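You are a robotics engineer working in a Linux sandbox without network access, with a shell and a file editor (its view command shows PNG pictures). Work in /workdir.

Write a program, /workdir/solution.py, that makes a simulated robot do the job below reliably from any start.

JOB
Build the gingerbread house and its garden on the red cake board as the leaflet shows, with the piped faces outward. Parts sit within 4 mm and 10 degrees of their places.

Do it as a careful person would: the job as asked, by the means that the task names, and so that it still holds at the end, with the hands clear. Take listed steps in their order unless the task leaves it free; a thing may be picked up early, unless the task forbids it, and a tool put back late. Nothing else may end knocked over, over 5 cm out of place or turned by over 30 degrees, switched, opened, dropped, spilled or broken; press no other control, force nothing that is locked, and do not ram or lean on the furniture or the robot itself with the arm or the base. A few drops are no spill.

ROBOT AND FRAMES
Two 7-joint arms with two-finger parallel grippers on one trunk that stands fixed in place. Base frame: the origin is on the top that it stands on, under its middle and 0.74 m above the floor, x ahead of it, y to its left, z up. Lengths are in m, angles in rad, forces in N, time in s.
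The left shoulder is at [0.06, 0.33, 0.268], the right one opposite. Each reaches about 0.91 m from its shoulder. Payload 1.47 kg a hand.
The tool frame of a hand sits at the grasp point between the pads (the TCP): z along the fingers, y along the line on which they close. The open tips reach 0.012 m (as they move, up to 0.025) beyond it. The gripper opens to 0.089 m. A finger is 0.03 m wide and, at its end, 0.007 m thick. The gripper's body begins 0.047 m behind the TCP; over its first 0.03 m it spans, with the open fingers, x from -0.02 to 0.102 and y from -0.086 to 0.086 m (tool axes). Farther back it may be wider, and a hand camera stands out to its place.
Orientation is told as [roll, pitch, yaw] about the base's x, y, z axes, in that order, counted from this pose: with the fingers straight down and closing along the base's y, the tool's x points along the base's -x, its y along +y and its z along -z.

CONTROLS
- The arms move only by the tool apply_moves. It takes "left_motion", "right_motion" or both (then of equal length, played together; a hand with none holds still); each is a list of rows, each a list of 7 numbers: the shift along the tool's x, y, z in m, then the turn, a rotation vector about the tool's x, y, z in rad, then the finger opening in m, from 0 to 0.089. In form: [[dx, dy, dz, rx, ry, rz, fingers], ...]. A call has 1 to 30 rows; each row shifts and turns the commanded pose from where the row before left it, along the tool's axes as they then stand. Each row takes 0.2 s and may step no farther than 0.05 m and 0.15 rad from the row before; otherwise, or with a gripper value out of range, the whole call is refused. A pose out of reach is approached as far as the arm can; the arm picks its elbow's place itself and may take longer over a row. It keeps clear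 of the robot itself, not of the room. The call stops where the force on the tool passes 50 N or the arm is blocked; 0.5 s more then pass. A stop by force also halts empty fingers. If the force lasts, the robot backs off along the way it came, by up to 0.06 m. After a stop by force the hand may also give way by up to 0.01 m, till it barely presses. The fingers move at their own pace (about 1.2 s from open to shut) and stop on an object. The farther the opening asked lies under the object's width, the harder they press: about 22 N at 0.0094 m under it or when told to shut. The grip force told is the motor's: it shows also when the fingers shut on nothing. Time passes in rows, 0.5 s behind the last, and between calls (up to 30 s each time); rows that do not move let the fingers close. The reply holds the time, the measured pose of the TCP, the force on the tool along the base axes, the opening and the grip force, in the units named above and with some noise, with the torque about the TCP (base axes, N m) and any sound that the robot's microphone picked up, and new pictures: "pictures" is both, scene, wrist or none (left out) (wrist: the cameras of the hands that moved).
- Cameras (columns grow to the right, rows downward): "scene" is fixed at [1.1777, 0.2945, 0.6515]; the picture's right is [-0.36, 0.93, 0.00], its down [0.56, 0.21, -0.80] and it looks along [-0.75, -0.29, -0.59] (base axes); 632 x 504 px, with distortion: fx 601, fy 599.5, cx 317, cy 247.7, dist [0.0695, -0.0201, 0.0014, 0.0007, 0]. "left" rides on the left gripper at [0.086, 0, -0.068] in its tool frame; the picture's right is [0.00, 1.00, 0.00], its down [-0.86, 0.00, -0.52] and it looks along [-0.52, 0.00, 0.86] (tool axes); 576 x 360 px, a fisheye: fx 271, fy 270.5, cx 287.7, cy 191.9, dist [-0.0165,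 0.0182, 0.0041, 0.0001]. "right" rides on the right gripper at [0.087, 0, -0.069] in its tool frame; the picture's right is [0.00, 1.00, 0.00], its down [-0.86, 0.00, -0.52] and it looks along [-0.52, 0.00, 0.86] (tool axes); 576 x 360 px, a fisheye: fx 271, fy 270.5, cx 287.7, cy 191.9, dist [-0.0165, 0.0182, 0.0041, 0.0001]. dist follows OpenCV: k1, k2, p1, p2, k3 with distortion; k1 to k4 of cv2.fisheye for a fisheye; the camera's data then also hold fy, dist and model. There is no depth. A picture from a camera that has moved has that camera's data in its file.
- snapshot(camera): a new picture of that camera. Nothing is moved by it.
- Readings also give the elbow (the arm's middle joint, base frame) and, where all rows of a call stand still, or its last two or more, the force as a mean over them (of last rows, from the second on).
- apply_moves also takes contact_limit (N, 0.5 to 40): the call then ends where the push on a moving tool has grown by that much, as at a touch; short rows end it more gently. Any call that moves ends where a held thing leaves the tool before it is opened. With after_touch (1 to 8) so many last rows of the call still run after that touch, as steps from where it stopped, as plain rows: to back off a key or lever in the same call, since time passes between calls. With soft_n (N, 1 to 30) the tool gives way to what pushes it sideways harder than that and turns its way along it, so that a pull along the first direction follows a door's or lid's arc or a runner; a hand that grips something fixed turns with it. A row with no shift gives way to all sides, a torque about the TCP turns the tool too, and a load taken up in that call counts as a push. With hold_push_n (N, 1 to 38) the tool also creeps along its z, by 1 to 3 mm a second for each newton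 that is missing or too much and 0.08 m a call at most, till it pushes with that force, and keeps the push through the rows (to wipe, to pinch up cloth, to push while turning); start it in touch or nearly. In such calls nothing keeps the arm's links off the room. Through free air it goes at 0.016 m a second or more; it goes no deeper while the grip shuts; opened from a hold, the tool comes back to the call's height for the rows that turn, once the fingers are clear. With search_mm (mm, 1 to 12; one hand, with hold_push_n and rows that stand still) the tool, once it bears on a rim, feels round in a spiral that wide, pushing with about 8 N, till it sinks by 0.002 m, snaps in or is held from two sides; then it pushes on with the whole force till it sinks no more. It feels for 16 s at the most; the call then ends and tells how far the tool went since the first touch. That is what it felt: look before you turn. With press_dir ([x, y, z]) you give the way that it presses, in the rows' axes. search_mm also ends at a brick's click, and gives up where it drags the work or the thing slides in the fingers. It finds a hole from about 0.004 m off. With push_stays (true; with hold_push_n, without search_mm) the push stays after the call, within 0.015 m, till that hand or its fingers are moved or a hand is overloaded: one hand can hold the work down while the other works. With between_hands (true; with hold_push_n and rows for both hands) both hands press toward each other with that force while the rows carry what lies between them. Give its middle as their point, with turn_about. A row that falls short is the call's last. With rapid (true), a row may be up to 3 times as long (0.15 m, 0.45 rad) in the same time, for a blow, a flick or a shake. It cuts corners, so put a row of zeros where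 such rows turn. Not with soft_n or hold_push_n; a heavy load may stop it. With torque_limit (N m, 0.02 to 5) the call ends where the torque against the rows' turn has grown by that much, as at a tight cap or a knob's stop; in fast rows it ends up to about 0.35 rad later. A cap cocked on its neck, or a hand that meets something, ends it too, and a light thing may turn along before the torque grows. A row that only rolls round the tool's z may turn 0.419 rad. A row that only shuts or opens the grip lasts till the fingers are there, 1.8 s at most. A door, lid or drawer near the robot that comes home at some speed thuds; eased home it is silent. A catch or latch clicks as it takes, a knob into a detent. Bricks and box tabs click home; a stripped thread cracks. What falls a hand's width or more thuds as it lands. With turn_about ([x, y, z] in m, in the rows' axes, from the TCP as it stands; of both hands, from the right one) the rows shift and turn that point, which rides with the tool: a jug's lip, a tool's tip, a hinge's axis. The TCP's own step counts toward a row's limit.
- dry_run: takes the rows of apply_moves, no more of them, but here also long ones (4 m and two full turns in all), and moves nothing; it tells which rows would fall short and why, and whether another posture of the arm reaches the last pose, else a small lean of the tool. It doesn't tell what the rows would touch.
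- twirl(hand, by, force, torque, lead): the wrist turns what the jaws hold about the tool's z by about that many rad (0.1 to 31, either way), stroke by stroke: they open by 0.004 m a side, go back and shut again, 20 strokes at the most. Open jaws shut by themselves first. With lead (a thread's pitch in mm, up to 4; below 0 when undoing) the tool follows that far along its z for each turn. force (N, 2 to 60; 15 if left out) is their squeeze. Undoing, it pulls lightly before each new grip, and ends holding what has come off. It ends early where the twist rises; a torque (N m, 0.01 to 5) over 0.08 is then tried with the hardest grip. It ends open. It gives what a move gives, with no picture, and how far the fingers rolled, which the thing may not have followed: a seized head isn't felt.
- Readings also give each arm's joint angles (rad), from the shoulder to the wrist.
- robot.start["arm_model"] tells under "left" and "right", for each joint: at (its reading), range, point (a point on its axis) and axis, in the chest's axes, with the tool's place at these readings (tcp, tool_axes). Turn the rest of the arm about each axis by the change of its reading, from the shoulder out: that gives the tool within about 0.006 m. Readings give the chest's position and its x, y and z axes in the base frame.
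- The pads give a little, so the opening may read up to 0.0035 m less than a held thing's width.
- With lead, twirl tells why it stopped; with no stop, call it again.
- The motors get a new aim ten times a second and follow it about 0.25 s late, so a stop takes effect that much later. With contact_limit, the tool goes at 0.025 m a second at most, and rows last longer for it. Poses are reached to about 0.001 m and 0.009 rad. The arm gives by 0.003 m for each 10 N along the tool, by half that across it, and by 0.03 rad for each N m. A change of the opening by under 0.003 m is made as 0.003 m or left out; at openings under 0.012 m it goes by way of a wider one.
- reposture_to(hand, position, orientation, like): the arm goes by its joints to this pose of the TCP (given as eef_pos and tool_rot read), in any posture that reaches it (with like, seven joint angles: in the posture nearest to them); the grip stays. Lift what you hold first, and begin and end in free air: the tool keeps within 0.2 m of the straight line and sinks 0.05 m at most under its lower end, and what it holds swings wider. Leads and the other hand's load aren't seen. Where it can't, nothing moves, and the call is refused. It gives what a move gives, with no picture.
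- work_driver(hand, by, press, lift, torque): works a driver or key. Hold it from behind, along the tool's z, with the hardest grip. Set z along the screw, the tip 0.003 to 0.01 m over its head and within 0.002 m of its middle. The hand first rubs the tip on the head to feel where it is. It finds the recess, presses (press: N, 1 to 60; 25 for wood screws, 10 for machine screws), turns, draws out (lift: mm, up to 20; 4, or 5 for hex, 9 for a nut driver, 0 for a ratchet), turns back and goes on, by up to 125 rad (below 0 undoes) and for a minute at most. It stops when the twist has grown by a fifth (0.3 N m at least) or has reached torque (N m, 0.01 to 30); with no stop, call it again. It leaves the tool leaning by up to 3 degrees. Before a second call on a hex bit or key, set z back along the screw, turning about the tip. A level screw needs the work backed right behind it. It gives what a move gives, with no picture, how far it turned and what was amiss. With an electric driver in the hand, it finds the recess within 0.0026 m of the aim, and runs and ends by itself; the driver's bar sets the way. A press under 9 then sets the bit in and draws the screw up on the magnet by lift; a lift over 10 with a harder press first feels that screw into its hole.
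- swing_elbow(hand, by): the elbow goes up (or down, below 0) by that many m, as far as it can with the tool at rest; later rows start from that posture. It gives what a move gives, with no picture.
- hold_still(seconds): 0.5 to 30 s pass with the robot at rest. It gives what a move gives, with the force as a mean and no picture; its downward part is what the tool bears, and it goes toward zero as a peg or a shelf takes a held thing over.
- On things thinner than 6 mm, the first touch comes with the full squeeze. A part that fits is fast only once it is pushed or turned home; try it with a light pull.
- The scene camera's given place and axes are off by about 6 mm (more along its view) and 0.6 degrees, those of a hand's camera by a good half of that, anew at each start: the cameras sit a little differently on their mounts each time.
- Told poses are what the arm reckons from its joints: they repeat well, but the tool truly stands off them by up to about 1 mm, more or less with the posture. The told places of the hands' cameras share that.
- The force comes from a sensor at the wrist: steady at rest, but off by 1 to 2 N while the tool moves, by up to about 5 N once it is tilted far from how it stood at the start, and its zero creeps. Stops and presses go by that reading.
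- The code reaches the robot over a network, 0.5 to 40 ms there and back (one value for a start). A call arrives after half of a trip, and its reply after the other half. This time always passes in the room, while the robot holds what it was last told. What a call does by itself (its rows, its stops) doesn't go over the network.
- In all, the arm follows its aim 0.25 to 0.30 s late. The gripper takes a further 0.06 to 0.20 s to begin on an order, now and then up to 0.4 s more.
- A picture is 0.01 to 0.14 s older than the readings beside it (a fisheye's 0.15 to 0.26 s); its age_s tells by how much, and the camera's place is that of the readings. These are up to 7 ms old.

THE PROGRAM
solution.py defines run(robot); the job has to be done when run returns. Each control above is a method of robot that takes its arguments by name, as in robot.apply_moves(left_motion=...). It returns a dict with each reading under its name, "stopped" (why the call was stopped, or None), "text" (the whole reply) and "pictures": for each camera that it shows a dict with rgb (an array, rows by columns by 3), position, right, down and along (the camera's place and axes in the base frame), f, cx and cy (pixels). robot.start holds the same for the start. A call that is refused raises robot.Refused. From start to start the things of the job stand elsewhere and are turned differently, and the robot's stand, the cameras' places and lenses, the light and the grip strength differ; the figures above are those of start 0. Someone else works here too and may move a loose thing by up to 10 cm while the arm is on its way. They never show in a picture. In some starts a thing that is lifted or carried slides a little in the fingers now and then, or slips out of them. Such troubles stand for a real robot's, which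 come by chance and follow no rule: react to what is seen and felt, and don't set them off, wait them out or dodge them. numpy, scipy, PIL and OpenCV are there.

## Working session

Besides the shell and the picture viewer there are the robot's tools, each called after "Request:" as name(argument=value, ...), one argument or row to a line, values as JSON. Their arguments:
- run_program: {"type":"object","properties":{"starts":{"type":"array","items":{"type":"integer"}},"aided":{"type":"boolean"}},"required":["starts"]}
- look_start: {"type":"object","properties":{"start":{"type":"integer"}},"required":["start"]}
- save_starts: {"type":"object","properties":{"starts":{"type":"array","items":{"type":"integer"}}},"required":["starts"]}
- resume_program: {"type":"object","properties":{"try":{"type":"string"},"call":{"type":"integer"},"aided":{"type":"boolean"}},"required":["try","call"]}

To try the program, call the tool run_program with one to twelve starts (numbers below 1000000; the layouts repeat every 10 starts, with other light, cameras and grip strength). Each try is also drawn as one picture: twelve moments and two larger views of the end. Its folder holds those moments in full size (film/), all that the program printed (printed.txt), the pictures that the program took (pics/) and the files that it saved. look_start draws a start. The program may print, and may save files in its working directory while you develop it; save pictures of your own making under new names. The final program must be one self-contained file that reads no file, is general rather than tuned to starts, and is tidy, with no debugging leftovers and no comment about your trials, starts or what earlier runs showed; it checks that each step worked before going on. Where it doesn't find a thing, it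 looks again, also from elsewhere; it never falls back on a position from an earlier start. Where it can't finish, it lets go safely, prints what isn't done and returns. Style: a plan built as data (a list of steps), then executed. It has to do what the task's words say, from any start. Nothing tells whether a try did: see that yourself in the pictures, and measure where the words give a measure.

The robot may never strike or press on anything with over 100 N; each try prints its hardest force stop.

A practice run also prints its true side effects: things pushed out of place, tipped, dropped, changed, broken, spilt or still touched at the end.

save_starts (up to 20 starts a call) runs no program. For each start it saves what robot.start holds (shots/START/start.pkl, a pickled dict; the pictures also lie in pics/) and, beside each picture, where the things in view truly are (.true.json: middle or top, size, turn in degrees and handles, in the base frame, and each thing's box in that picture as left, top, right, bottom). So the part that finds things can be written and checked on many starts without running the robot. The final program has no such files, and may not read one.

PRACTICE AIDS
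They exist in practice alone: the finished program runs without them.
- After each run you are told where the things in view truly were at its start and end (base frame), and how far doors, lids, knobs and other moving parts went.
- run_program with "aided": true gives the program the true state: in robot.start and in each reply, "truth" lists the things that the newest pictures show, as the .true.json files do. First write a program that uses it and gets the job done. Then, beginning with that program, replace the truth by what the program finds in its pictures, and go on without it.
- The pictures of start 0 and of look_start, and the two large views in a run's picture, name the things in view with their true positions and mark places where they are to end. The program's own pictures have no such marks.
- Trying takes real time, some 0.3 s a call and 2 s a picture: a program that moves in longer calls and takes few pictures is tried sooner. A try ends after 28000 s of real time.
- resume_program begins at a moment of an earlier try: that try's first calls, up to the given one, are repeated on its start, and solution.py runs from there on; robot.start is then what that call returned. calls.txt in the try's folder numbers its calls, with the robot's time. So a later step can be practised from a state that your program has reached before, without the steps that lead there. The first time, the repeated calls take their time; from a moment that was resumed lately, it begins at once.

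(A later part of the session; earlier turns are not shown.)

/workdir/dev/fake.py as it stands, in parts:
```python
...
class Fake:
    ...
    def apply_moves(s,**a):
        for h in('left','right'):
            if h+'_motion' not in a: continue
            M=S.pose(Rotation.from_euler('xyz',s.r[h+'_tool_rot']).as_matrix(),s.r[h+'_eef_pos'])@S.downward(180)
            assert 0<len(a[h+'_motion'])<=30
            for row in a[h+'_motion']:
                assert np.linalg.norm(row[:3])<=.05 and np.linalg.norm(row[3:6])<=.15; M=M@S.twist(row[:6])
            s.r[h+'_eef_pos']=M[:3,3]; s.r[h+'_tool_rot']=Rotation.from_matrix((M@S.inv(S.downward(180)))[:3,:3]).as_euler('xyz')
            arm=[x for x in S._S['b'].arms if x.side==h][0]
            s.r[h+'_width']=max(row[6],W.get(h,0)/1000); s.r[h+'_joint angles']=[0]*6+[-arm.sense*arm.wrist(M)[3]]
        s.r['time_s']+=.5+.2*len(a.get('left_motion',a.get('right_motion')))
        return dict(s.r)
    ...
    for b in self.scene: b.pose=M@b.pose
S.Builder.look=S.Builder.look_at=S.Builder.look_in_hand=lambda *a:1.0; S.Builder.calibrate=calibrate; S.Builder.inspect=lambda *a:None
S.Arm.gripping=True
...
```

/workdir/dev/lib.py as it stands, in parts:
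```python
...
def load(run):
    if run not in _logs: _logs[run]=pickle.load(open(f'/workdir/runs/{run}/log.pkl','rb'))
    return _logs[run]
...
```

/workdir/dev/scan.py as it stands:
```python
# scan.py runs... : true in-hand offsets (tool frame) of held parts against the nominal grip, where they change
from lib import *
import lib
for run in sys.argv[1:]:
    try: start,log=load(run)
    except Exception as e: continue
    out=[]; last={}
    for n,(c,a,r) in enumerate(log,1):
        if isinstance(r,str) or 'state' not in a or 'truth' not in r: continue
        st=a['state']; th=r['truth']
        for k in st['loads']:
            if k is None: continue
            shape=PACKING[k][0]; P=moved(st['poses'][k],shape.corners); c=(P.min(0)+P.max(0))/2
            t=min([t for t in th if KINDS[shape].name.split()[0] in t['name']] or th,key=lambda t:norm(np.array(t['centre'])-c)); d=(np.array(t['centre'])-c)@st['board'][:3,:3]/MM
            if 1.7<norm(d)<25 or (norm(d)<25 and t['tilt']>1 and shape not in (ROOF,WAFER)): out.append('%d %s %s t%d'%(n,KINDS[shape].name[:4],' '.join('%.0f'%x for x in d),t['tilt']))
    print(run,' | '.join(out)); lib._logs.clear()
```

```bash
cd /workdir && python - <<'E'
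s=open('dev/fake.py').read()
s=s.replace("s.r[h+'_joint angles']=[0]*6","s.r[h+'_grip_force']=5; s.r[h+'_joint angles']=[0]*6")
open('dev/fake.py','w').write(s)
E
cd dev && cat sub.py; cat ../lg; cat ../lr; time python fake.py 0; grep -E "STEP|move|HITCH" /tmp/log.txt | cut -c1-150
```

```text
def sub(f,a,b,n=1):
    import glob
    f=glob.glob(f'/workdir/src/{f}_*.py')[0] if len(f)==1 else f
    s=open(f).read(); assert a in s,(f,a); open(f,'w').write(s.replace(a,b) if n==0 else s.replace(a,b,n))
def cut(f,a,b,new):
    """replaces from a up to (not including) b"""
    import glob
    f=glob.glob(f'/workdir/src/{f}_*.py')[0] if len(f)==1 else f
    s=open(f).read(); i=s.index(a); j=s.index(b,i+1) if b else len(s); open(f,'w').write(s[:i]+new+s[j:])
#!/bin/bash
# lg run from to
sed -n "/$2/,/${3:-HITCH}/p" /workdir/runs/$1/log.txt | sed 's/ q \[[^]]*\]//; s/  */ /g; s/apply //' | cut -c1-${W:-230}
#!/bin/bash
# lr run first last : log lines by call number
awk -v a=$2 -v b=$3 '{ if (match($0,/^\[ *[0-9]+/)) n=substr($0,2,RLENGTH-1)+0; if (n>=a && n<=b) print }' /workdir/runs/$1/log.txt | grep -v -E '^  |^$|Traceback' | sed "$([ -n "$Q" ] || echo 's/ q \[[^]]*\]//;') s/  */ /g; s/apply //; s/\[ /[/g; s/ \]/]/g; s/^\[\([0-9]*\) [0-9.]*\]/\1/; s/fit .* \(\[[^]]*\] |\)/fit \1/" | cut -c1-${W:-200}
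r: <lambda>() got an unexpected keyword argument 'in_doubt'

real 1 cpu 2
[ 25   59.3] STEP front gable
[ 26   59.3]   move right [  0.    0.   90.7 180.    0.    0. ] [0. 0. 0. 0. 0. 0.]
    self.put(step, move)
real	0m1.877s
user	0m2.002s
sys	0m0.060s
```

```bash
cd /workdir/dev && sed -i 's/lambda \*a:1.0/lambda *a,**k:1.0/' fake.py && for k in 0 7; do time python fake.py $k; grep -E "STEP|move|HITCH" /tmp/log.txt | cut -c1-150 | paste - - | sed 's/  */ /g'; done
```

```text
real 14 cpu 15
[ 25 59.3] STEP front gable	[ 26 59.3] move right [ 0. 0. 90.7 180. 0. 0. ] [0. 0. 0. 0. 0. 0.]
[ 39 85.6] STEP back gable	[ 40 85.6] move left [ 0. 0. 90.7 180. 0. 0. ] [0. 0. 0. 0. 0. 0.]
[ 53 112.3] STEP left side panel	[ 54 112.3] move right [ 0. 0. 52.7 180. 0. 0. ] [0. 0. 0. 0. 0. 0.]
[ 68 140.7] STEP right side panel	[ 69 140.7] move left [ -0. -0. 52.7 0. 180. 0. ] [0. 0. 0. 0. 0. 0.]
[ 83 172.1] STEP door	[ 84 172.1] move left [ 0. -15.9 37.4 -123.1 123.1 8.6] [0. 0. 0. 0. 0. 0.]
[ 97 203.6] STEP right roof panel	[ 98 203.6] move left [ -0. -0. 76.7 0. 180. 0. ] [0. 0. 0. 0. 0. 0.]
[112 230.6] STEP left roof panel	[113 230.6] move left [ 0. 0. 76.7 180. 0. 0. ] [0. 0. 0. 0. 0. 0.]
[126 255.3] STEP wafer roll on the ridge	[127 255.3] move right [ 0. 0. 30.5 180. 0. 0. ] [0. 0. 0. 0. 0. 0.]
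[142 282.6] STEP left forked tree	[143 282.6] move left [ 0. 0. 54.7 180. 0. 0. ] [0. 0. 0. 0. 0. 0.]
[159 309.8] STEP right forked tree	[160 309.8] move left [ 0. 0. 54.7 180. 0. 0. ] [0. 0. 0. 0. 0. 0.]
[175 330.1] STEP left pointed tree	[178 337.5] move left [ 0. 0. 92.2 180. 0. 0. ] [ 0. 0. 0. 0. 0. 180.]
[196 374.5] STEP right pointed tree	[197 374.5] move left [ -6.4 0. 93.9 178.5 0. 23.5] [ 0. 0. 0. 0. 0. 180.]
[212 399.6] STEP left fence	[213 399.6] move right [ 0. 0. 31.8 127.3 -127.3 -0. ] [0. 0. 0. 0. 0. 0.]
[226 417.1] STEP right fence	[227 417.1] move left [ 0. 0. 31.8 127.3 -127.3 -0. ] [0. 0. 0. 0. 0. 0.]
[240 437.8] STEP back left drop	[241 437.8] move right [ 0. -0. 32.5 127.3 -127.3 -0. ] [0. 0. 0. 0. 0. 0.]
[254 456.7] STEP back right drop	[257 464.1] move left [-12.5 0. 35.1 173.9 0. 46.6] [ 0. 0. 0. 0. 0. 45.]
[273 493.9] STEP front left drop	[274 493.9] move right [ 0. -0. 32.5 127.3 -127.3 -0. ] [0. 0. 0. 0. 0. 0.]
[287 513.0] STEP front right drop	[288 513.0] move left [ -4.6 4.6 34.6 159.8 -66.2 21. ] [ 0. 0. 0. 0. 0. -45.]
real 16 cpu 18
[ 25 58.9] STEP front gable	[ 26 58.9] move left [ 0. 0. 90.7 180. 0. 0. ] [0. 0. 0. 0. 0. 0.]
[ 39 83.0] STEP back gable	[ 40 83.0] move left [ 0. 0. 90.7 180. 0. 0. ] [0. 0. 0. 0. 0. 0.]
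[ 53 109.7] STEP left side panel	[ 55 116.0] move left [ 0. 0. 52.7 180. 0. 0. ] [0. 0. 0. 0. 0. 0.]
[ 70 152.9] STEP right side panel	[ 71 152.9] move left [ -0. -0. 52.7 0. 180. 0. ] [0. 0. 0. 0. 0. 0.]
[ 85 184.9] STEP door	[ 87 191.2] move left [ 0. -15.9 37.4 -123.1 123.1 8.6] [0. 0. 0. 0. 0. 0.]
[101 229.0] STEP right roof panel	[102 229.0] move left [ -0. -0. 76.7 0. 180. 0. ] [0. 0. 0. 0. 0. 0.]
[116 256.0] STEP left roof panel	[117 256.0] move left [ 0. 0. 76.7 180. 0. 0. ] [0. 0. 0. 0. 0. 0.]
[130 280.7] STEP wafer roll on the ridge	[131 280.7] move right [ 0. 0. 30.5 180. 0. 0. ] [0. 0. 0. 0. 0. 0.]
[145 307.5] STEP left forked tree	[147 313.8] move left [ 0. 0. 54.7 180. 0. 0. ] [0. 0. 0. 0. 0. 0.]
[164 347.5] STEP right forked tree	[165 347.5] move left [ -0. -0. 54.7 0. 180. 0. ] [0. 0. 0. 0. 0. 0.]
[180 376.0] STEP left pointed tree	[182 382.3] move left [ 0. 0. 92.2 180. 0. 0. ] [ 0. 0. 0. 0. 0. 180.]
[199 418.2] STEP right pointed tree	[200 418.2] move left [ 0. 0. 92.2 180. 0. 0. ] [ 0. 0. 0. 0. 0. 180.]
[215 443.9] STEP left fence	[216 443.9] move right [ -0. 0. 31.8 127.3 127.3 0. ] [0. 0. 0. 0. 0. 0.]
[231 472.0] STEP right fence	[232 472.0] move left [ 0. -0. 31.8 127.3 -127.3 -0. ] [0. 0. 0. 0. 0. 0.]
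[245 492.7] STEP back left drop	[246 492.7] move right [ 0. -0. 32.5 127.3 -127.3 -0. ] [0. 0. 0. 0. 0. 0.]
[259 511.6] STEP back right drop	[260 511.6] move left [ 0. -0. 32.5 127.3 -127.3 -0. ] [0. 0. 0. 0. 0. 0.]
[273 533.7] STEP front left drop	[274 533.7] move right [ 0. -0. 32.5 127.3 -127.3 -0. ] [0. 0. 0. 0. 0. 0.]
[287 552.8] STEP front right drop	[288 552.8] move left [ 0. 6.5 34.6 119.3 -119.3 15.7] [0. 0. 0. 0. 0. 0.]
real	0m15.292s
user	0m15.358s
sys	0m0.112s

real	0m17.454s
user	0m17.495s
sys	0m0.139s
```

Request:
run_program(
  starts=[21,24,26,27],
  aided=true,
)

```text
start 21: the program ran to its end; ended at 753 s after 408 calls; force stops 0; side effects: none; picture: runs/017_start21/film.png
truly, at the start (base frame, m): red cake board middle [0.417, 0.03, 0.02], turned 44.0 degrees; gingerbread gable middle [0.175, -0.056, 0.058], turned 44.0 degrees; gingerbread gable middle [0.515, 0.268, 0.058], turned 44.0 degrees; gingerbread roof panel middle [0.219, -0.103, 0.043], turned 44.0 degrees; gingerbread roof panel middle [0.56, 0.221, 0.043], turned 44.0 degrees; gingerbread side panel middle [0.286, -0.13, 0.036], turned 44.0 degrees; gingerbread side panel middle [0.583, 0.153, 0.036], turned 44.0 degrees; chocolate door middle [0.143, -0.176, 0.033], turned 44.0 degrees; forked tree biscuit middle [0.213, -0.199, 0.043], turned 44.0 degrees; pointed tree biscuit middle [0.266, -0.239, 0.052], turned 44.0 degrees; gingerbread fence middle [0.334, -0.173, 0.026], turned 44.0 degrees; forked tree biscuit middle [0.655, 0.222, 0.043], turned 44.0 degrees; pointed tree biscuit middle [0.693, 0.168, 0.052], turned 44.0 degrees; gingerbread fence middle [0.624, 0.103, 0.026], turned 44.0 degrees; wafer roll middle [0.531, -0.09, 0.019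], turned -46.0 degrees; yellow fruit drop middle [0.386, -0.213, 0.021], turned 44.0 degrees
truly, at the end (base frame, m): red cake board middle [0.417, 0.03, 0.02], turned 44.0 degrees; gingerbread gable middle [0.417, 0.03, 0.07], turned 43.0 degrees; gingerbread gable middle [0.358, 0.092, 0.07], turned -136.0 degrees; gingerbread roof panel middle [0.364, 0.039, 0.099], turned -47.0 degrees; gingerbread roof panel middle [0.411, 0.083, 0.099], turned 133.0 degrees; gingerbread side panel middle [0.355, 0.029, 0.048], turned -46.0 degrees; gingerbread side panel middle [0.423, 0.092, 0.048], turned 133.0 degrees; chocolate door middle [0.422, 0.025, 0.045], turned 44.0 degrees; forked tree biscuit middle [0.316, -0.008, 0.055], turned 44.0 degrees; pointed tree biscuit middle [0.316, -0.009, 0.064], turned -46.0 degrees; gingerbread fence middle [0.411, -0.094, 0.038], turned 44.0 degrees; forked tree biscuit middle [0.46, 0.129, 0.055], turned 44.0 degrees; pointed tree biscuit middle [0.459, 0.129, 0.064], turned -46.0 degrees; gingerbread fence middle [0.542, 0.03, 0.038], turned 44.0 degrees; wafer roll middle [0.389, 0.06, 0.126], turned -136.0 degrees; yellow fruit drop middle [0.431, -0.023, 0.033], turned 44.0 degrees
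real 932 cpu 75

start 24: the program ran to its end; ended at 794 s after 429 calls; force stops 0; side effects: none; picture: runs/017_start24/film.png
truly, at the start (base frame, m): red cake board middle [0.462, 0.085, 0.02], turned 45.0 degrees; gingerbread gable middle [0.222, -0.007, 0.058], turned 45.0 degrees; gingerbread gable middle [0.553, 0.326, 0.058], turned 45.0 degrees; gingerbread roof panel middle [0.268, -0.053, 0.043], turned 45.0 degrees; gingerbread roof panel middle [0.599, 0.28, 0.043], turned 45.0 degrees; gingerbread side panel middle [0.335, -0.077, 0.036], turned 45.0 degrees; gingerbread side panel middle [0.624, 0.213, 0.036], turned 45.0 degrees; chocolate door middle [0.193, -0.127, 0.033], turned 45.0 degrees; forked tree biscuit middle [0.264, -0.148, 0.043], turned 45.0 degrees; pointed tree biscuit middle [0.317, -0.187, 0.052], turned 45.0 degrees; gingerbread fence middle [0.384, -0.12, 0.026], turned 45.0 degrees; forked tree biscuit middle [0.695, 0.284, 0.043], turned 45.0 degrees; pointed tree biscuit middle [0.734, 0.231, 0.052], turned 45.0 degrees; gingerbread fence middle [0.667, 0.164, 0.026], turned 45.0 degrees; wafer roll middle [0.579, -0.031, 0.019], turned -45.0 degrees; yellow fruit drop middle [0.437, -0.159, 0.021], turned 45.0 degrees
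truly, at the end (base frame, m): red cake board middle [0.462, 0.085, 0.02], turned 45.0 degrees; gingerbread gable middle [0.463, 0.085, 0.07], turned 45.0 degrees; gingerbread gable middle [0.402, 0.146, 0.07], turned -135.0 degrees; gingerbread roof panel middle [0.41, 0.092, 0.099], turned -45.0 degrees; gingerbread roof panel middle [0.455, 0.139, 0.099], turned 135.0 degrees; gingerbread side panel middle [0.399, 0.082, 0.048], turned -45.0 degrees; gingerbread side panel middle [0.464, 0.148, 0.048], turned 135.0 degrees; chocolate door middle [0.468, 0.079, 0.045], turned 46.0 degrees; forked tree biscuit middle [0.362, 0.044, 0.055], turned 45.0 degrees; pointed tree biscuit middle [0.361, 0.043, 0.064], turned -45.0 degrees; gingerbread fence middle [0.459, -0.038, 0.038], turned 45.0 degrees; forked tree biscuit middle [0.502, 0.186, 0.055], turned 45.0 degrees; pointed tree biscuit middle [0.502, 0.186, 0.064], turned -44.0 degrees; gingerbread fence middle [0.585, 0.089, 0.038], turned 45.0 degrees; wafer roll middle [0.433, 0.115, 0.126], turned -135.0 degrees; yellow fruit drop middle [0.477, 0.032, 0.033], turned 45.0 degrees
real 975 cpu 73

start 26: the program ran to its end; ended at 820 s after 446 calls; force stops 0; side effects: none; picture: runs/017_start26/film.png
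truly, at the start (base frame, m): red cake board middle [0.451, 0.049, 0.02], turned 45.0 degrees; gingerbread gable middle [0.211, -0.044, 0.058], turned 45.0 degrees; gingerbread gable middle [0.541, 0.291, 0.058], turned 45.0 degrees; gingerbread roof panel middle [0.258, -0.09, 0.043], turned 45.0 degrees; gingerbread roof panel middle [0.587, 0.245, 0.043], turned 45.0 degrees; gingerbread side panel middle [0.325, -0.114, 0.036], turned 45.0 degrees; gingerbread side panel middle [0.613, 0.178, 0.036], turned 45.0 degrees; chocolate door middle [0.184, -0.165, 0.033], turned 45.0 degrees; forked tree biscuit middle [0.255, -0.185, 0.043], turned 45.0 degrees; pointed tree biscuit middle [0.308, -0.224, 0.052], turned 45.0 degrees; gingerbread fence middle [0.375, -0.156, 0.026], turned 45.0 degrees; forked tree biscuit middle [0.683, 0.249, 0.043], turned 45.0 degrees; pointed tree biscuit middle [0.722, 0.197, 0.052], turned 45.0 degrees; gingerbread fence middle [0.655, 0.129, 0.026], turned 45.0 degrees; wafer roll middle [0.569, -0.066, 0.019], turned -45.0 degrees; yellow fruit drop middle [0.428, -0.195, 0.021], turned 45.0 degrees
truly, at the end (base frame, m): red cake board middle [0.451, 0.049, 0.02], turned 45.0 degrees; gingerbread gable middle [0.452, 0.05, 0.07], turned 45.0 degrees; gingerbread gable middle [0.391, 0.11, 0.07], turned -135.0 degrees; gingerbread roof panel middle [0.398, 0.057, 0.099], turned -45.0 degrees; gingerbread roof panel middle [0.444, 0.102, 0.099], turned 135.0 degrees; gingerbread side panel middle [0.389, 0.047, 0.048], turned -44.0 degrees; gingerbread side panel middle [0.454, 0.112, 0.048], turned 135.0 degrees; chocolate door middle [0.457, 0.044, 0.045], turned 45.0 degrees; forked tree biscuit middle [0.351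, 0.008, 0.055], turned 45.0 degrees; pointed tree biscuit middle [0.352, 0.007, 0.064], turned -45.0 degrees; gingerbread fence middle [0.449, -0.074, 0.038], turned 45.0 degrees; forked tree biscuit middle [0.491, 0.151, 0.055], turned 46.0 degrees; pointed tree biscuit middle [0.491, 0.151, 0.064], turned 136.0 degrees; gingerbread fence middle [0.575, 0.054, 0.038], turned 45.0 degrees; wafer roll middle [0.421, 0.079, 0.126], turned -135.0 degrees; yellow fruit drop middle [0.467, -0.003, 0.033], turned 45.0 degrees
HITCH 62 put the hand met something on its way down
real 1026 cpu 83

start 27: the program ran to its end; ended at 841 s after 446 calls; force stops 0; side effects: none; picture: runs/017_start27/film.png
truly, at the start (base frame, m): red cake board middle [0.391, 0.023, 0.02], turned 43.0 degrees; gingerbread gable middle [0.148, -0.06, 0.058], turned 43.0 degrees; gingerbread gable middle [0.491, 0.26, 0.058], turned 43.0 degrees; gingerbread roof panel middle [0.192, -0.108, 0.043], turned 43.0 degrees; gingerbread roof panel middle [0.536, 0.213, 0.043], turned 43.0 degrees; gingerbread side panel middle [0.259, -0.135, 0.036], turned 43.0 degrees; gingerbread side panel middle [0.558, 0.145, 0.036], turned 43.0 degrees; chocolate door middle [0.115, -0.179, 0.033], turned 43.0 degrees; forked tree biscuit middle [0.185, -0.203, 0.043], turned 43.0 degrees; pointed tree biscuit middle [0.237, -0.244, 0.052], turned 43.0 degrees; gingerbread fence middle [0.307, -0.179, 0.026], turned 43.0 degrees; forked tree biscuit middle [0.631, 0.213, 0.043], turned 43.0 degrees; pointed tree biscuit middle [0.668, 0.159, 0.052], turned 43.0 degrees; gingerbread fence middle [0.599, 0.094, 0.026], turned 43.0 degrees; wafer roll middle [0.504, -0.097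, 0.019], turned -47.0 degrees; yellow fruit drop middle [0.358, -0.22, 0.021], turned 43.0 degrees
truly, at the end (base frame, m): red cake board middle [0.391, 0.023, 0.02], turned 43.0 degrees; gingerbread gable middle [0.392, 0.023, 0.07], turned 43.0 degrees; gingerbread gable middle [0.334, 0.086, 0.07], turned -137.0 degrees; gingerbread roof panel middle [0.34, 0.032, 0.098], turned -47.0 degrees; gingerbread roof panel middle [0.386, 0.077, 0.098], turned 133.0 degrees; gingerbread side panel middle [0.329, 0.023, 0.048], turned -47.0 degrees; gingerbread side panel middle [0.397, 0.085, 0.048], turned 133.0 degrees; chocolate door middle [0.397, 0.018, 0.045], turned 43.0 degrees; forked tree biscuit middle [0.29, -0.014, 0.055], turned 43.0 degrees; pointed tree biscuit middle [0.29, -0.014, 0.064], turned -47.0 degrees; gingerbread fence middle [0.384, -0.1, 0.038], turned 43.0 degrees; forked tree biscuit middle [0.436, 0.122, 0.055], turned 43.0 degrees; pointed tree biscuit middle [0.436, 0.123, 0.064], turned -47.0 degrees; gingerbread fence middle [0.515, 0.022, 0.038], turned 43.0 degrees; wafer roll middle [0.363, 0.054, 0.126], turned 42.0 degrees; yellow fruit drop middle [0.405, -0.03, 0.033], turned 43.0 degrees
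HITCH 418 pick the part is not where it was
real 1044 cpu 79
```

```bash
cd /workdir && ./lr 017_start26 42 100; for r in 21 24 26 27; do echo == $r; grep -E "left the tool|crash|thud|leant" runs/017_start$r/log.txt | cut -c1-250; done; cd dev; python scan.py 017_start21 017_start24 017_start26 017_start27 2>&1 | tail -30
```

```text
42 r 12 c3 [-0.1 -0.3 126.3] F [-0. -0.6 -0.6] w 6.7 11.9 
43 fit [0.1 0.1 0.2 -0.2 0.2 -0.1] | white:0.85/670,0.90/699,0.91/687 gable:0.76/102,0.40/88,0.49/123
43 wide [-0.5 0. 0.9 -0.1 1. -0.] 0.59/315
44 r 6 c4 [1. -0.1 112.8] F [0.1 -0.5 -0.1] w 6.7 11.1 
46 r 1 [1. -0.3 112.8] F [-0. -0.4 -0.] w 12.7 0.2 
47 r 1 [0.9 -0.3 112.8] F [-0.1 -0.6 0.] w 12.7 0.1 
48 r 7 [1.3 -0.8 154.6] F [-0.1 -0.2 -0.4] w 12.7 0.0 
49 r 19 [-190.2 -195.3 149.5] F [-0.4 -0.8 -0.4] w 88.3 0.0 
50 repos r 0 [-190.1 -195.3 149.8] F [-0.1 -0.5 -0.3] w 88.3 0.0 
51 fit [0.1 0.7 -1. -0.1 -0.1 -0.4] | white:0.85/653,0.91/517,0.92/678 gable:0.94/79,0.87/125,0.62/120
51 INSPECT gab:0.79/324/1.3/0
51 PLACED front gable
51 STEP back gable
52 move left [0. 0. 90.7 180. 0. 0.] [0. 0. 0. 0. 0. 0.]
53 l 4 [235.6 105.7 144.2] F [0.3 0.4 -0.] w 20.9 0.1 
54 l 1 c3 [234.9 105.7 144.1] F [0.1 0.2 0.2] w 20.9 0.0 
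55 fit [0.7 -0.4 0.2 -0.1 -0.3 0.] | white:0.88/266,0.91/516,0.92/678 gable:0.98/168,0.81/81,0.95/103
56 l 10 c3 [234.3 104. 100.3] F [0.1 0.1 0.2] w 20.9 0.2 
57 l 1 [234.3 104.1 100.3] F [0.1 0.6 0.4] w 6.7 10.8 
58 l 1 [234.3 104.1 100.3] F [0.1 0.9 0.4] w 6.7 11.1 
59 l 3 [233.7 104.7 114.5] F [-0.1 0.1 0.1] w 7.2 0.4 
60 l 28 [0.3 85.3 185.9] F [0.1 -0.1 -0.3] w 6.7 10.7 
62 l 12 c3 [1. 84.1 133.3] F [0.1 0.2 -0.2] w 6.7 11.6 TOUCH row 12 
62 HITCH in put the hand met something on its way down
63 l 27 [233.6 104.1 180.7] F [0.1 0.1 -0.5] w 6.7 11.9 
64 l 13 c3 [233.6 104. 120.] F [-0.2 0.8 0.1] w 6.7 11.1 
65 l 8 c4 [233.3 103.2 114.] F [-0.5 0.5 0.7] w 6.7 11.6 TOUCH row 6 
66 l 3 [233.9 104.3 113.8] F [-1. 0. 3.6] w 6.7 11.0 
67 l 7 c4 [234.1 104. 113.7] F [0.1 0.2 0.5] w 6.7 11.7 TOUCH row 4 
68 l 3 [234.1 103.9 113.7] F [-0.5 0.6 5.3] w 6.7 11.4 
69 l 1 [234. 104.1 113.6] F [-0.1 0.1 0.2] w 13.2 0.0 
70 l 1 [234. 104.1 113.7] F [-0.4 0.1 0.1] w 13.2 0.1 
71 l 8 [233.2 103.8 154.5] F [0. 0.1 0.2] w 13.2 0.1 
72 l 4 [249.2 49.9 168.8] F [-0.6 -0.4 -0.2] w 88.3 0.0 
73 fit [0. 0.7 -1.1 -0.1 -0.1 -0.5] | white:0.83/652,0.91/517,0.92/680 gable:0.89/80,0.84/130,0.59/120
73 INSPECT gab:0.76/330/1.3/1
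73 STEP back gable
74 locate 2.2 s 0.9520295202952029 [234.8 104.3 9.9 -0.1 -0.5 -0.2]
75 l 9 [234. 104.4 124.1] F [-0.3 -0.1 0.3] w 88.3 0.2 
76 locate 2.6 s 0.9459459459459459 [234.5 105.1 9.6 0.3 -0.2 -0.]
76 FOUND gable [234.5 105.1 9.6 0.3 -0.2 -0.]
77 move left [0. 0. 90.7 180. 0. 0.] [0. 0. 0. 0. 0. 0.]
78 l 9 [233.7 104.2 147.] F [0.1 -0.4 -0.3] w 20.9 0.0 
79 l 1 c3 [234.2 104.7 142.4] F [0. 0.3 0.1] w 20.9 0.1 
80 fit [0.5 -0.3 0.4 -0.3 -0.2 0.1] | white:0.87/262,0.91/519,0.93/678 gable:0.99/167,0.79/81,0.96/102
81 l 10 c3 [234.3 104.3 99.9] F [0.1 0.2 0.2] w 20.9 0.0 
82 l 1 [234.3 104.3 99.8] F [0. 0.3 0.5] w 6.7 11.5 
83 l 1 [234.3 104.3 99.8] F [-0.1 0.3 0.4] w 6.7 11.1 
84 l 3 [234. 104.3 112.9] F [0.1 0.1 -0.4] w 6.7 10.6 
85 l 28 [0.7 85.5 184.4] F [-0. -0.1 -0.1] w 6.7 10.4 
87 l 12 c3 [0.6 85.2 125.5] F [0.1 -0.1 -0.1] w 6.7 10.7 
88 fit [-0.1 -0.3 0.1 0.3 -0.1 -0.] | white:0.61/489,0.93/512,0.92/658 gable:0.70/130,0.85/86,0.69/130
88 wide [-0.6 0. 0.4 0.1 0.1 0.] 0.72/334
89 l 6 c4 [-0.2 85.3 117.4] F [-0.8 0. -0.3] w 6.7 11.4 TOUCH row 6 
90 l 3 [-0.5 85.4 117.] F [-2.5 -0.1 1.1] w 6.7 10.7 
91 l 3 c4 [-0.7 86.3 112.] F [-0.8 -0.2 0.2] w 6.7 11.0 
93 l 1 [-0.9 86.3 112.] F [0.1 -0.1 0.1] w 12.7 0.1 
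94 l 1 [-0.9 86.3 112.] F [0.1 -0.1 0.1] w 12.7 0.0 
95 l 8 [-0.4 86.3 156.2] F [0.1 -0. 0.2] w 12.7 0.0 
96 l 25 [249.7 51.5 170.3] F [-0.7 -0.6 -0.3] w 88.8 0.1 
97 fit [-0. 1.2 -1. 0.1 -0.2 -0.3] | white:0.80/610,0.93/516,0.93/667 gable:0.92/79,0.89/106,0.65/114
97 INSPECT gab:0.81/299/1.5/0 gab:0.87/298/1.0/1
97 PLACED back gable
97 STEP left side panel
98 move right [0. 0. 52.7 180. 0. 0.] [0. 0. 0. 0. 0. 0.]
99 r 19 [-204.9 -24.6 100.2] F [0.1 -0.6 -0.1] w 20.4 0.0 
100 r 1 c3 [-205. -24.5 100.1] F [-0.1 -0.4 -0.] w 20.4 0.2 
== 21
== 24
== 26
== 27
017_start21 56 gabl 1 -1 -5 t0 | 58 gabl 0 -1 -6 t0 | 96 side 1 -1 1 t0 | 98 side 1 -2 1 t0 | 101 side 0 -2 1 t0 | 189 wafe -0 -0 2 t90 | 240 fork 0 -1 2 t3 | 321 fenc 1 -1 -2 t0 | 323 fenc 1 -2 -1 t0
017_start24 108 side -1 -0 -5 t0 | 110 side -1 -0 -5 t0 | 129 door -1 -1 -1 t0 | 131 door -1 -1 -1 t0 | 150 roof -1 1 -1 t55 | 299 poin -0 -2 -1 t1 | 301 poin 1 -1 -1 t1 | 336 fenc -0 -1 -6 t0 | 338 fenc -0 -2 -1 t3
017_start26 61 gabl 1 -0 -14 t1 | 88 gabl 2 1 -1 t1 | 92 gabl 1 1 -0 t0 | 128 side 0 0 -4 t0 | 130 side 0 0 -4 t0 | 327 poin 0 -0 1 t2 | 361 fenc 1 1 -2 t0
017_start27 37 gabl -0 -0 -3 t0 | 39 gabl -0 0 -3 t0 | 81 side -0 1 -6 t1 | 85 side -0 1 -7 t1 | 350 fenc 0 -1 -1 t0
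```

View /workdir/runs/017_start26/film.png

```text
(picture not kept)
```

```bash
cd /workdir && cat > dev/ins.py <<'E'
import sys,glob,re,collections,numpy as np
D=collections.defaultdict(list)
for pat in sys.argv[1:]:
  for f in sorted(glob.glob(f'/workdir/runs/{pat}*/log.txt')):
    for l in open(f):
        if 'INSPECT' in l:
            for i,m in enumerate(re.findall(r'(\w+):([\d.]+)/(\d+)/([\d.]+)/(\d+)',l)):
                D[(i,m[0])].append([float(x) for x in m[1:]])
for k,v in D.items():
    v=np.array(v); print(k,len(v),'share min %.2f med %.2f'%(v[:,0].min(),np.median(v[:,0])),'count min %d med %d'%(v[:,1].min(),np.median(v[:,1])),'mm max %.1f deg max %d'%(v[:,2].max(),v[:,3].max()))
E
python dev/ins.py 017; ./lg 017_start24 "STEP left forked" "STEP left fence" | grep -E " [lr] 1 | [lr] 3 " | awk '{print $1,$(NF-1),$NF}' | tr '\n' ';' | cut -c1-2500
```

```text
(0, 'gab') 74 share min 0.72 med 0.83 count min 102 med 109 mm max 1.5 deg max 1
(1, 'gab') 69 share min 0.57 med 0.81 count min 57 med 76 mm max 2.8 deg max 5
(2, 'sid') 65 share min 0.33 med 0.90 count min 2 med 5 mm max 2.3 deg max 4
(3, 'sid') 61 share min 0.65 med 0.80 count min 46 med 68 mm max 1.6 deg max 4
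(4, 'doo') 57 share min 0.62 med 0.74 count min 74 med 86 mm max 2.6 deg max 5
(5, 'roo') 53 share min 0.93 med 0.96 count min 393 med 640 mm max 1.5 deg max 1
(6, 'roo') 49 share min 0.75 med 0.90 count min 47 med 72 mm max 2.8 deg max 3
(7, 'waf') 45 share min 0.79 med 0.84 count min 83 med 86 mm max 1.2 deg max 1
(8, 'for') 41 share min 0.82 med 0.90 count min 60 med 70 mm max 1.5 deg max 2
(9, 'for') 37 share min 0.64 med 0.83 count min 9 med 53 mm max 2.0 deg max 3
(10, 'poi') 33 share min 0.74 med 0.93 count min 83 med 90 mm max 0.8 deg max 2
(11, 'poi') 29 share min 0.75 med 0.86 count min 184 med 228 mm max 1.0 deg max 2
(12, 'fen') 25 share min 0.82 med 0.87 count min 149 med 151 mm max 0.8 deg max 2
(13, 'fen') 21 share min 0.78 med 0.85 count min 90 med 99 mm max 0.7 deg max 3
(14, 'yel') 17 share min 0.62 med 0.79 count min 67 med 69 mm max 0.9 deg max 3
(15, 'pur') 13 share min 0.80 med 0.83 count min 69 med 70 mm max 1.2 deg max 1
(16, 'pur') 9 share min 0.81 med 0.84 count min 72 med 73 mm max 1.3 deg max 1
(17, 'yel') 4 share min 0.74 med 0.77 count min 65 med 66 mm max 0.9 deg max 1
[204 88.8 0.0;[213 12.4 0.0;[214 8.8 0.1;[215 6.8 3.7;[216 6.8 3.2;[217 7.2 3.2;[219 7.2 2.9;[221 88.8 0.1;[226 12.8 0.1;[227 12.8 0.0;[230 88.8 0.0;[234 20.8 0.0;[237 12.8 0.0;[238 9.6 0.0;[239 7.2 3.8;[240 7.2 3.9;[241 7.2 4.0;[243 6.8 3.7;[247 13.6 0.0;[248 13.6 0.0;[254 88.8 0.0;[259 20.8 0.0;[262 12.8 0.1;[263 9.2 0.0;[264 7.2 0.7;[265 7.2 0.4;[266 18.8 0.1;[267 18.8 0.2;[268 12.0 0.2;[269 10.0 0.0;[270 7.2 4.5;[271 7.2 3.5;[272 6.8 4.4;[274 6.8 3.7;[276 88.8 0.1;[281 12.8 0.0;[282 12.8 0.2;[285 88.8 0.1;[289 21.2 0.0;[292 12.4 0.2;[293 8.4 0.0;[294 7.2 4.9;[295 7.2 4.3;[296 7.2 3.5;[298 7.2 4.4;[302 13.6 0.0;[303 13.6 0.1;
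```

```bash
cd /workdir && grep -h -E "left the tool|leant" runs/01[3-7]*/log.txt | sed 's/ q \[[^]]*\]//; s/  */ /g' | cut -c1-330 | head -20; cat dev/lib.py; cat dev/bench.py; cat dev/scan.py
```

```text
[ 76 153.0] apply l 15 [-194.5 -22.8 102. ] F [-0.7 0.3 -0.1] w 21.6 0.2 stopped in row 15 (left hand): the held thing left the tool; the commanded pose is now the measured one 
[114 241.8] apply l 27 [-341.6 24.4 68.5] F [-0.4 -0.6 1.4] w 29.6 15.8 stopped in row 2 (left hand): the arm was blocked (upper arm on something outside); the commanded pose is now the measured one {'the left upper arm leant on something, up to 49 N': '', 'hardest press of base, trunk or arm so far': '48 N', 'stops so far': 1}
[275 546.1] apply l 17 [164.4 -3. 179.8] F [ 0.6 0.1 -0. ] w 24.0 0.1 stopped in row 14 (left hand): the held thing left the tool; the commanded pose is now the measured one 
[207 408.8] apply l 13 [-99.9 42.2 120. ] F [-0.1 0. 0. ] w 34.1 0.1 stopped in row 13 (left hand): the held thing left the tool; the commanded pose is now the measured one 
[219 439.3] apply l 3 [-305.4 -24.1 83.8] F [-1. 0.1 -0.3] w 32.5 0.2 stopped in row 3 (left hand): the held thing left the tool; the commanded pose is now the measured one 
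[182 348.9] apply r 1 [ -0.5 -164.4 40. ] F [ 0. -0.3 -0.1] w 20.5 0.7 stopped in row 1 (right hand): the held thing left the tool; the commanded pose is now the measured one 
[430 547.1] apply r 1 [-200.5 -89.6 48.7] F [-0.3 -0.1 0.2] w 6.4 8.3 stopped in row 1 (right hand): the held thing left the tool; the commanded pose is now the measured one 
import glob,pickle,json,time,sys,os
os.environ['OMP_NUM_THREADS']='1';os.environ['OPENBLAS_NUM_THREADS']='1'
for f in sorted(glob.glob('/workdir/src/[a-y]_*.py')): exec(compile(open(f).read(),f,'exec'))
np.set_printoptions(precision=2,suppress=True,linewidth=170)
def six(M): return np.r_[M[:3,3]/MM,rotvec(M)/DEG].round(2)
def draw(view,found,sc=2,crop=None):
    im=cv2.resize(np.clip(view.raw*view.camera.gains,0,255).astype(np.uint8)[...,::-1],None,fx=sc,fy=sc,interpolation=cv2.INTER_CUBIC)
    for m in found:
        if m.view is not view: continue
        px=view.project(m.points); ms=m.misses()
        for p,q,s,e in zip(px,m.found,m.strength,ms):
            a=tuple(((p+.5)*sc-.5).round().astype(int).tolist());b=tuple(((q+.5)*sc-.5).round().astype(int).tolist())
            c=(0,255,0) if s>.2 and abs(e)<1.3 else (255,0,255) if s>.2 else (255,120,0)
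            cv2.circle(im,a,1,c,-1)
            if s>.2: cv2.line(im,a,b,c)
    if crop is not None: im=im[crop[1]*sc:crop[3]*sc,crop[0]*sc:crop[2]*sc]
    return im[::-1,::-1].copy() if view.fisheye else im
def sheet(ims,cols,out='/workdir/v/a.png'):
    H=max(i.shape[0] for i in ims);W=max(i.shape[1] for i in ims)
    rows=-(-len(ims)//cols);M=np.zeros((rows*H,cols*W,3),np.uint8)
    for k,i in enumerate(ims): M[k//cols*H:k//cols*H+i.shape[0],k%cols*W:k%cols*W+i.shape[1]]=i
    cv2.imwrite(out,M)
def truth_board(th):
    nom=np.array([[0,0],[-235,105],[235,105],[-235,40],[235,40],[-205,-25],[205,-25],[-340,40],[-305,-25],[-295,-90],[-200,-90],[305,-25],[295,-90],[200,-90],[0,-165],[-190,-155]])/1000
    tr=np.array([t['centre'][:2] for t in th]); a=(nom-nom.mean(0))@[1,1j]; b=(tr-tr.mean(0))@[1,1j]
    R=turn('z',np.angle((b*a.conj()).sum())/DEG)
    return pose(R[:3,:3],[*(tr.mean(0)-R[:2,:2]@nom.mean(0)),0])
class Replay:
    class Refused(Exception): pass
    def __init__(s,start,reply): s.start=start; s.reply=reply
    def apply_moves(s,**k): return s.reply
_logs={}
def load(run):
    if run not in _logs: _logs[run]=pickle.load(open(f'/workdir/runs/{run}/log.pkl','rb'))
    return _logs[run]
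def restore(run,n):
    """A builder in the state of photograph call n."""
    start,log=load(run); c,a,r=log[n-1]; st=a['state']
    b=Builder(Replay({**start,**r},r))
    b.board.pose=b.guides.pose=st['board']; b.tray.pose=b.racks.pose=st['tray']
    for x in b.room: x.pose=st['tray']
    for p,q in zip(b.parts,st['poses']): p.pose=q
    for cam,m,g in zip([x.camera for x in b.arms]+[b.scene_camera],st['mounts'],st['gains']): cam.mount=m; cam.gains=g
    for arm,k in zip(b.arms,st['loads']):
        if k is not None: arm.load=b.parts[k]; arm.hold=inv(arm.tool)@arm.load.pose
    b.placed={s:b.parts[st['placed'][s.name]] for s in PLAN if s.name in st['placed']}
    return b
def around(view,found,point,half=80,N=400):
    c=view.project(point); h=half*MM*view.focal[0]/norm(point-view.pose[:3,3]); s=N/2/h*(-1 if view.fisheye else 1)
    A=np.array([[s,0,N/2-s*c[0]],[0,s,N/2-s*c[1]]])
    im=cv2.warpAffine(np.clip(view.raw*view.camera.gains,0,255).astype(np.uint8)[...,::-1].copy(),A,(N,N),flags=cv2.INTER_CUBIC)
    for m in found:
        if m.view is not view: continue
        for p,q,st,e in zip(view.project(m.points),m.found,m.strength,m.misses()):
            a,b=(tuple((A@[*x,1]).round().astype(int).tolist()) for x in (p,q))
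            col=(0,255,0) if st>.2 and abs(e)<1.3 else (255,0,255) if st>.2 else (255,120,0)
            cv2.circle(im,a,1,col,-1)
            if st>.2: cv2.line(im,a,b,col)
    return im
# bench.py what runs... : vision decisions on the logged pictures
from lib import *
import lib, collections
from multiprocessing import Pool
def bbox(p): P=moved(p.pose,p.shape.corners); return (P.min(0)+P.max(0))/2
def true_off(r,p):
    ts=[t for t in r.get('truth',[]) if KINDS[p.shape].name.split()[0] in t['name']]
    d=min([np.array(t['centre'])-bbox(p) for t in ts],key=norm,default=np.ones(3))
    return d
def nominal(b,step):
    p=b.placed[step]; return min((b.board.pose@step.place@s for s in KINDS[p.shape].symmetries),key=lambda m:apart(m,p.pose).sum())
def work(arg):
    what,run=arg; start,log=load(run); out=[]; rng=np.random.default_rng(1)
    for n,(c,a,r) in enumerate(log,1):
        if isinstance(r,str) or 'state' not in a: continue
        by=a['state']['by']; tag=f'{run[1:3]}/{run.split("start")[1]}:{n}'
        if what=='inspect' and 'inspect' in by:
            b=restore(run,n)
            if not b.placed: continue
            views=b.look(); N={s:nominal(b,s) for s in b.placed}
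            for s,p in b.placed.items(): p.pose=N[s]
            f=b.measure(views,[Unknown(pose(position=p.centre),1.5,2,[p]) for p in b.placed.values()])
            for s,p in b.placed.items():
                C=pose(position=p.shape.centre); out.append((s.name,tag,*agreement(f,p),*apart(N[s]@C,p.pose@C)))
        if what=='pick' and 'look_at' in by:
            b=restore(run,n); p=min([p for p in b.parts if p not in b.placed.values()],key=lambda p:min(norm(p.centre-moved(x.tool,(0,0,.06))) for x in b.arms))
            s=b.look_at(p); d=true_off(r,p); out.append((KINDS[p.shape].name,tag,s,0,norm(d[:2])/MM*(norm(d)<.02),apart(p.pose,turn('z',rotvec(p.pose)[2]/DEG))[1]))
        if what in('hand','slid') and 'look_in_hand' in by:
            b=restore(run,n); arm=[x for x in b.arms if x.load][0]; p=arm.load; d=norm(true_off(r,p))
            if .002<d<.03: continue
            h=arm.hold
            if what=='slid':
                g=-arm.tool[2,:3]*(1,0,1); m=unit(g)*rng.uniform(2.5,7.5)+(rng.normal()*1.5,0,0)
                arm.hold=inv(shift(*m)@about((0,0,.015),turn('y',rng.normal()*2.5)))@h
            b.look_in_hand(arm); foot=[(p.shape.low[0],0,0),(p.shape.high[0],0,0)]
            e=(moved(inv(h)@arm.hold,foot)-foot)/MM
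            out.append((KINDS[p.shape].name,tag,1,0,np.abs(e[:,:2]).max(),np.abs(e[:,2]).max()))
    return out
if __name__=='__main__':
    what=sys.argv[1]; runs=[os.path.basename(r) for a in sys.argv[2:] for r in sorted(glob.glob('/workdir/runs/'+a+'*'))]
    with Pool(4) as P: res=sum(P.map(work,[(what,r) for r in runs],1),[])
    G=collections.defaultdict(list)
    for r in res: G[r[0]].append(r)
    for k,v in G.items():
        A=np.array([x[2:] for x in v],float); w=lambda i,f:v[f(A[:,i])][1]
        print('%-18s n%3d'%(k[:18],len(v)),('share %.2f min %.2f %s'%(np.median(A[:,0]),A[:,0].min(),w(0,np.argmin)) if A[:,0].min()<1 else ''),('cnt>=%d'%A[:,1].min() if A[:,1].max() else ''),'| %.1f %.1f max %.1f %s | %.1f %.1f max %.1f %s'%(*np.percentile(A[:,2],(50,85,100)),w(2,np.argmax),*np.percentile(A[:,3],(50,85,100)),w(3,np.argmax)))
# scan.py runs... : true in-hand offsets (tool frame) of held parts against the nominal grip, where they change
from lib import *
import lib
for run in sys.argv[1:]:
    try: start,log=load(run)
    except Exception as e: continue
    out=[]; last={}
    for n,(c,a,r) in enumerate(log,1):
        if isinstance(r,str) or 'state' not in a or 'truth' not in r: continue
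        st=a['state']; th=r['truth']
        for k in st['loads']:
            if k is None: continue
            shape=PACKING[k][0]; P=moved(st['poses'][k],shape.corners); c=(P.min(0)+P.max(0))/2
            t=min([t for t in th if KINDS[shape].name.split()[0] in t['name']] or th,key=lambda t:norm(np.array(t['centre'])-c)); d=(np.array(t['centre'])-c)@st['board'][:3,:3]/MM
            if 1.7<norm(d)<25 or (norm(d)<25 and t['tilt']>1 and shape not in (ROOF,WAFER)): out.append('%d %s %s t%d'%(n,KINDS[shape].name[:4],' '.join('%.0f'%x for x in d),t['tilt']))
    print(run,' | '.join(out)); lib._logs.clear()
```

```bash
cd /workdir && for r in 24 26 27; do echo == $r; grep -B4 -A2 "left the tool" runs/015_start$r/log.txt | sed 's/ q \[[^]]*\]//; s/  */ /g' | cut -c1-130; done; echo; grep -E "apply [lr] ([2-9]|[0-9][0-9]) .* w (6|7|8)\.[0-9] 0\.[0-9] " runs/01[0-7]*/log.txt | sed 's/ q \[[^]]*\]//; s/  */ /g' | cut -c1-150 | head; python - <<'E'
import pickle
s,l=pickle.load(open('/workdir/runs/017_start26/log.pkl','rb'))
for n in (58,59,60): print(n,l[n-1][2]['time_s'],[x for x in l[n-1][2]['text'].split('\n') if 'left_w' in x or 'left_g' in x or 'heard' in x])
E
```

```text
== 24
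[271 539.5] apply l 11 c3 [295.3 -84.2 82.3] F [ 0.8 -0.6 -0.2] w 42.0 0.1 
[272 540.7] apply l 1 [295.3 -84.2 82.2] F [ 0.7 -0.6 -0.1] w 27.6 8.5 
[273 541.5] apply l 1 [295.3 -84.2 82.2] F [ 0.8 -0.8 -0. ] w 27.6 8.3 
[274 542.6] apply l 3 [295.3 -84.1 96.5] F [ 0.6 -0.4 -0.6] w 27.6 8.5 
[275 546.1] apply l 17 [164.4 -3. 179.8] F [ 0.6 0.1 -0. ] w 24.0 0.1 stopped in row 14 (left hand): the held thing left the tool;
[275 546.1] HITCH in put the hand was held up on its way
[276 547.0] apply l 1 [164.5 -3. 179.9] F [ 0.9 -0.2 -0.1] w 32.0 0.1 
== 26
[203 402.2] apply l 10 c3 [-305.2 -24.4 69.7] F [-0.2 -0.1 -0.1] w 52.1 0.0 
[204 403.4] apply l 1 [-305.2 -24.5 69.9] F [0.1 0.1 0.9] w 36.7 6.4 
[205 404.1] apply l 1 [-305.3 -24.4 69.9] F [-0.2 -0.1 0.6] w 36.7 6.8 
[206 405.3] apply l 3 [-305.9 -24.3 84. ] F [-0.1 0.1 -0.3] w 36.7 6.4 
[207 408.8] apply l 13 [-99.9 42.2 120. ] F [-0.1 0. 0. ] w 34.1 0.1 stopped in row 13 (left hand): the held thing left the tool; 
[207 408.8] HITCH in put the hand was held up on its way
[208 410.1] apply l 1 [-100.1 42.2 120. ] F [-0.1 0.1 0.1] w 42.0 0.1 
== 27
[215 432.6] fit 0.1 s [-0. -0.3 -0.3] [0. 0. 0.] [ 0.1 0.2 -0. ] [-0.7 0.7 -0.2 0.3 0.2 -0.3] | white:0.93/201,0.00/0,0.97/609 for
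[216 435.4] apply l 10 c3 [-305.4 -24.5 69.9] F [-1. 0.1 -0.3] w 51.5 0.1 
[217 437.1] apply l 1 [-305.4 -24.6 69.9] F [-1.1 0.2 -0.1] w 36.7 8.2 
[218 437.9] apply l 1 [-305.4 -24.6 69.9] F [-0.9 0.2 0. ] w 36.7 8.1 
[219 439.3] apply l 3 [-305.4 -24.1 83.8] F [-1. 0.1 -0.3] w 32.5 0.2 stopped in row 3 (left hand): the held thing left the tool; 
[219 439.3] HITCH in pick the part did not come along
[220 440.5] apply l 1 [-305.7 -24. 83.8] F [-1.1 0.2 -0.4] w 41.5 0.0 

runs/017_start26/log.txt:[ 59 127.7] apply l 3 [233.7 104.7 114.5] F [-0.1 0.1 0.1] w 7.2 0.4 
58 126.5 ['left_wrist_torque: [0.04, 0.02, -0.01]', 'left_width: 0.0067', 'left_grip_force: 11.1']
59 127.7 ['left_wrist_torque: [0.0, -0.02, 0.0]', 'left_width: 0.0072', 'left_grip_force: 0.4']
60 134.0 ['left_wrist_torque: [0.0, 0.02, 0.01]', 'left_width: 0.0067', 'left_grip_force: 10.7']
```

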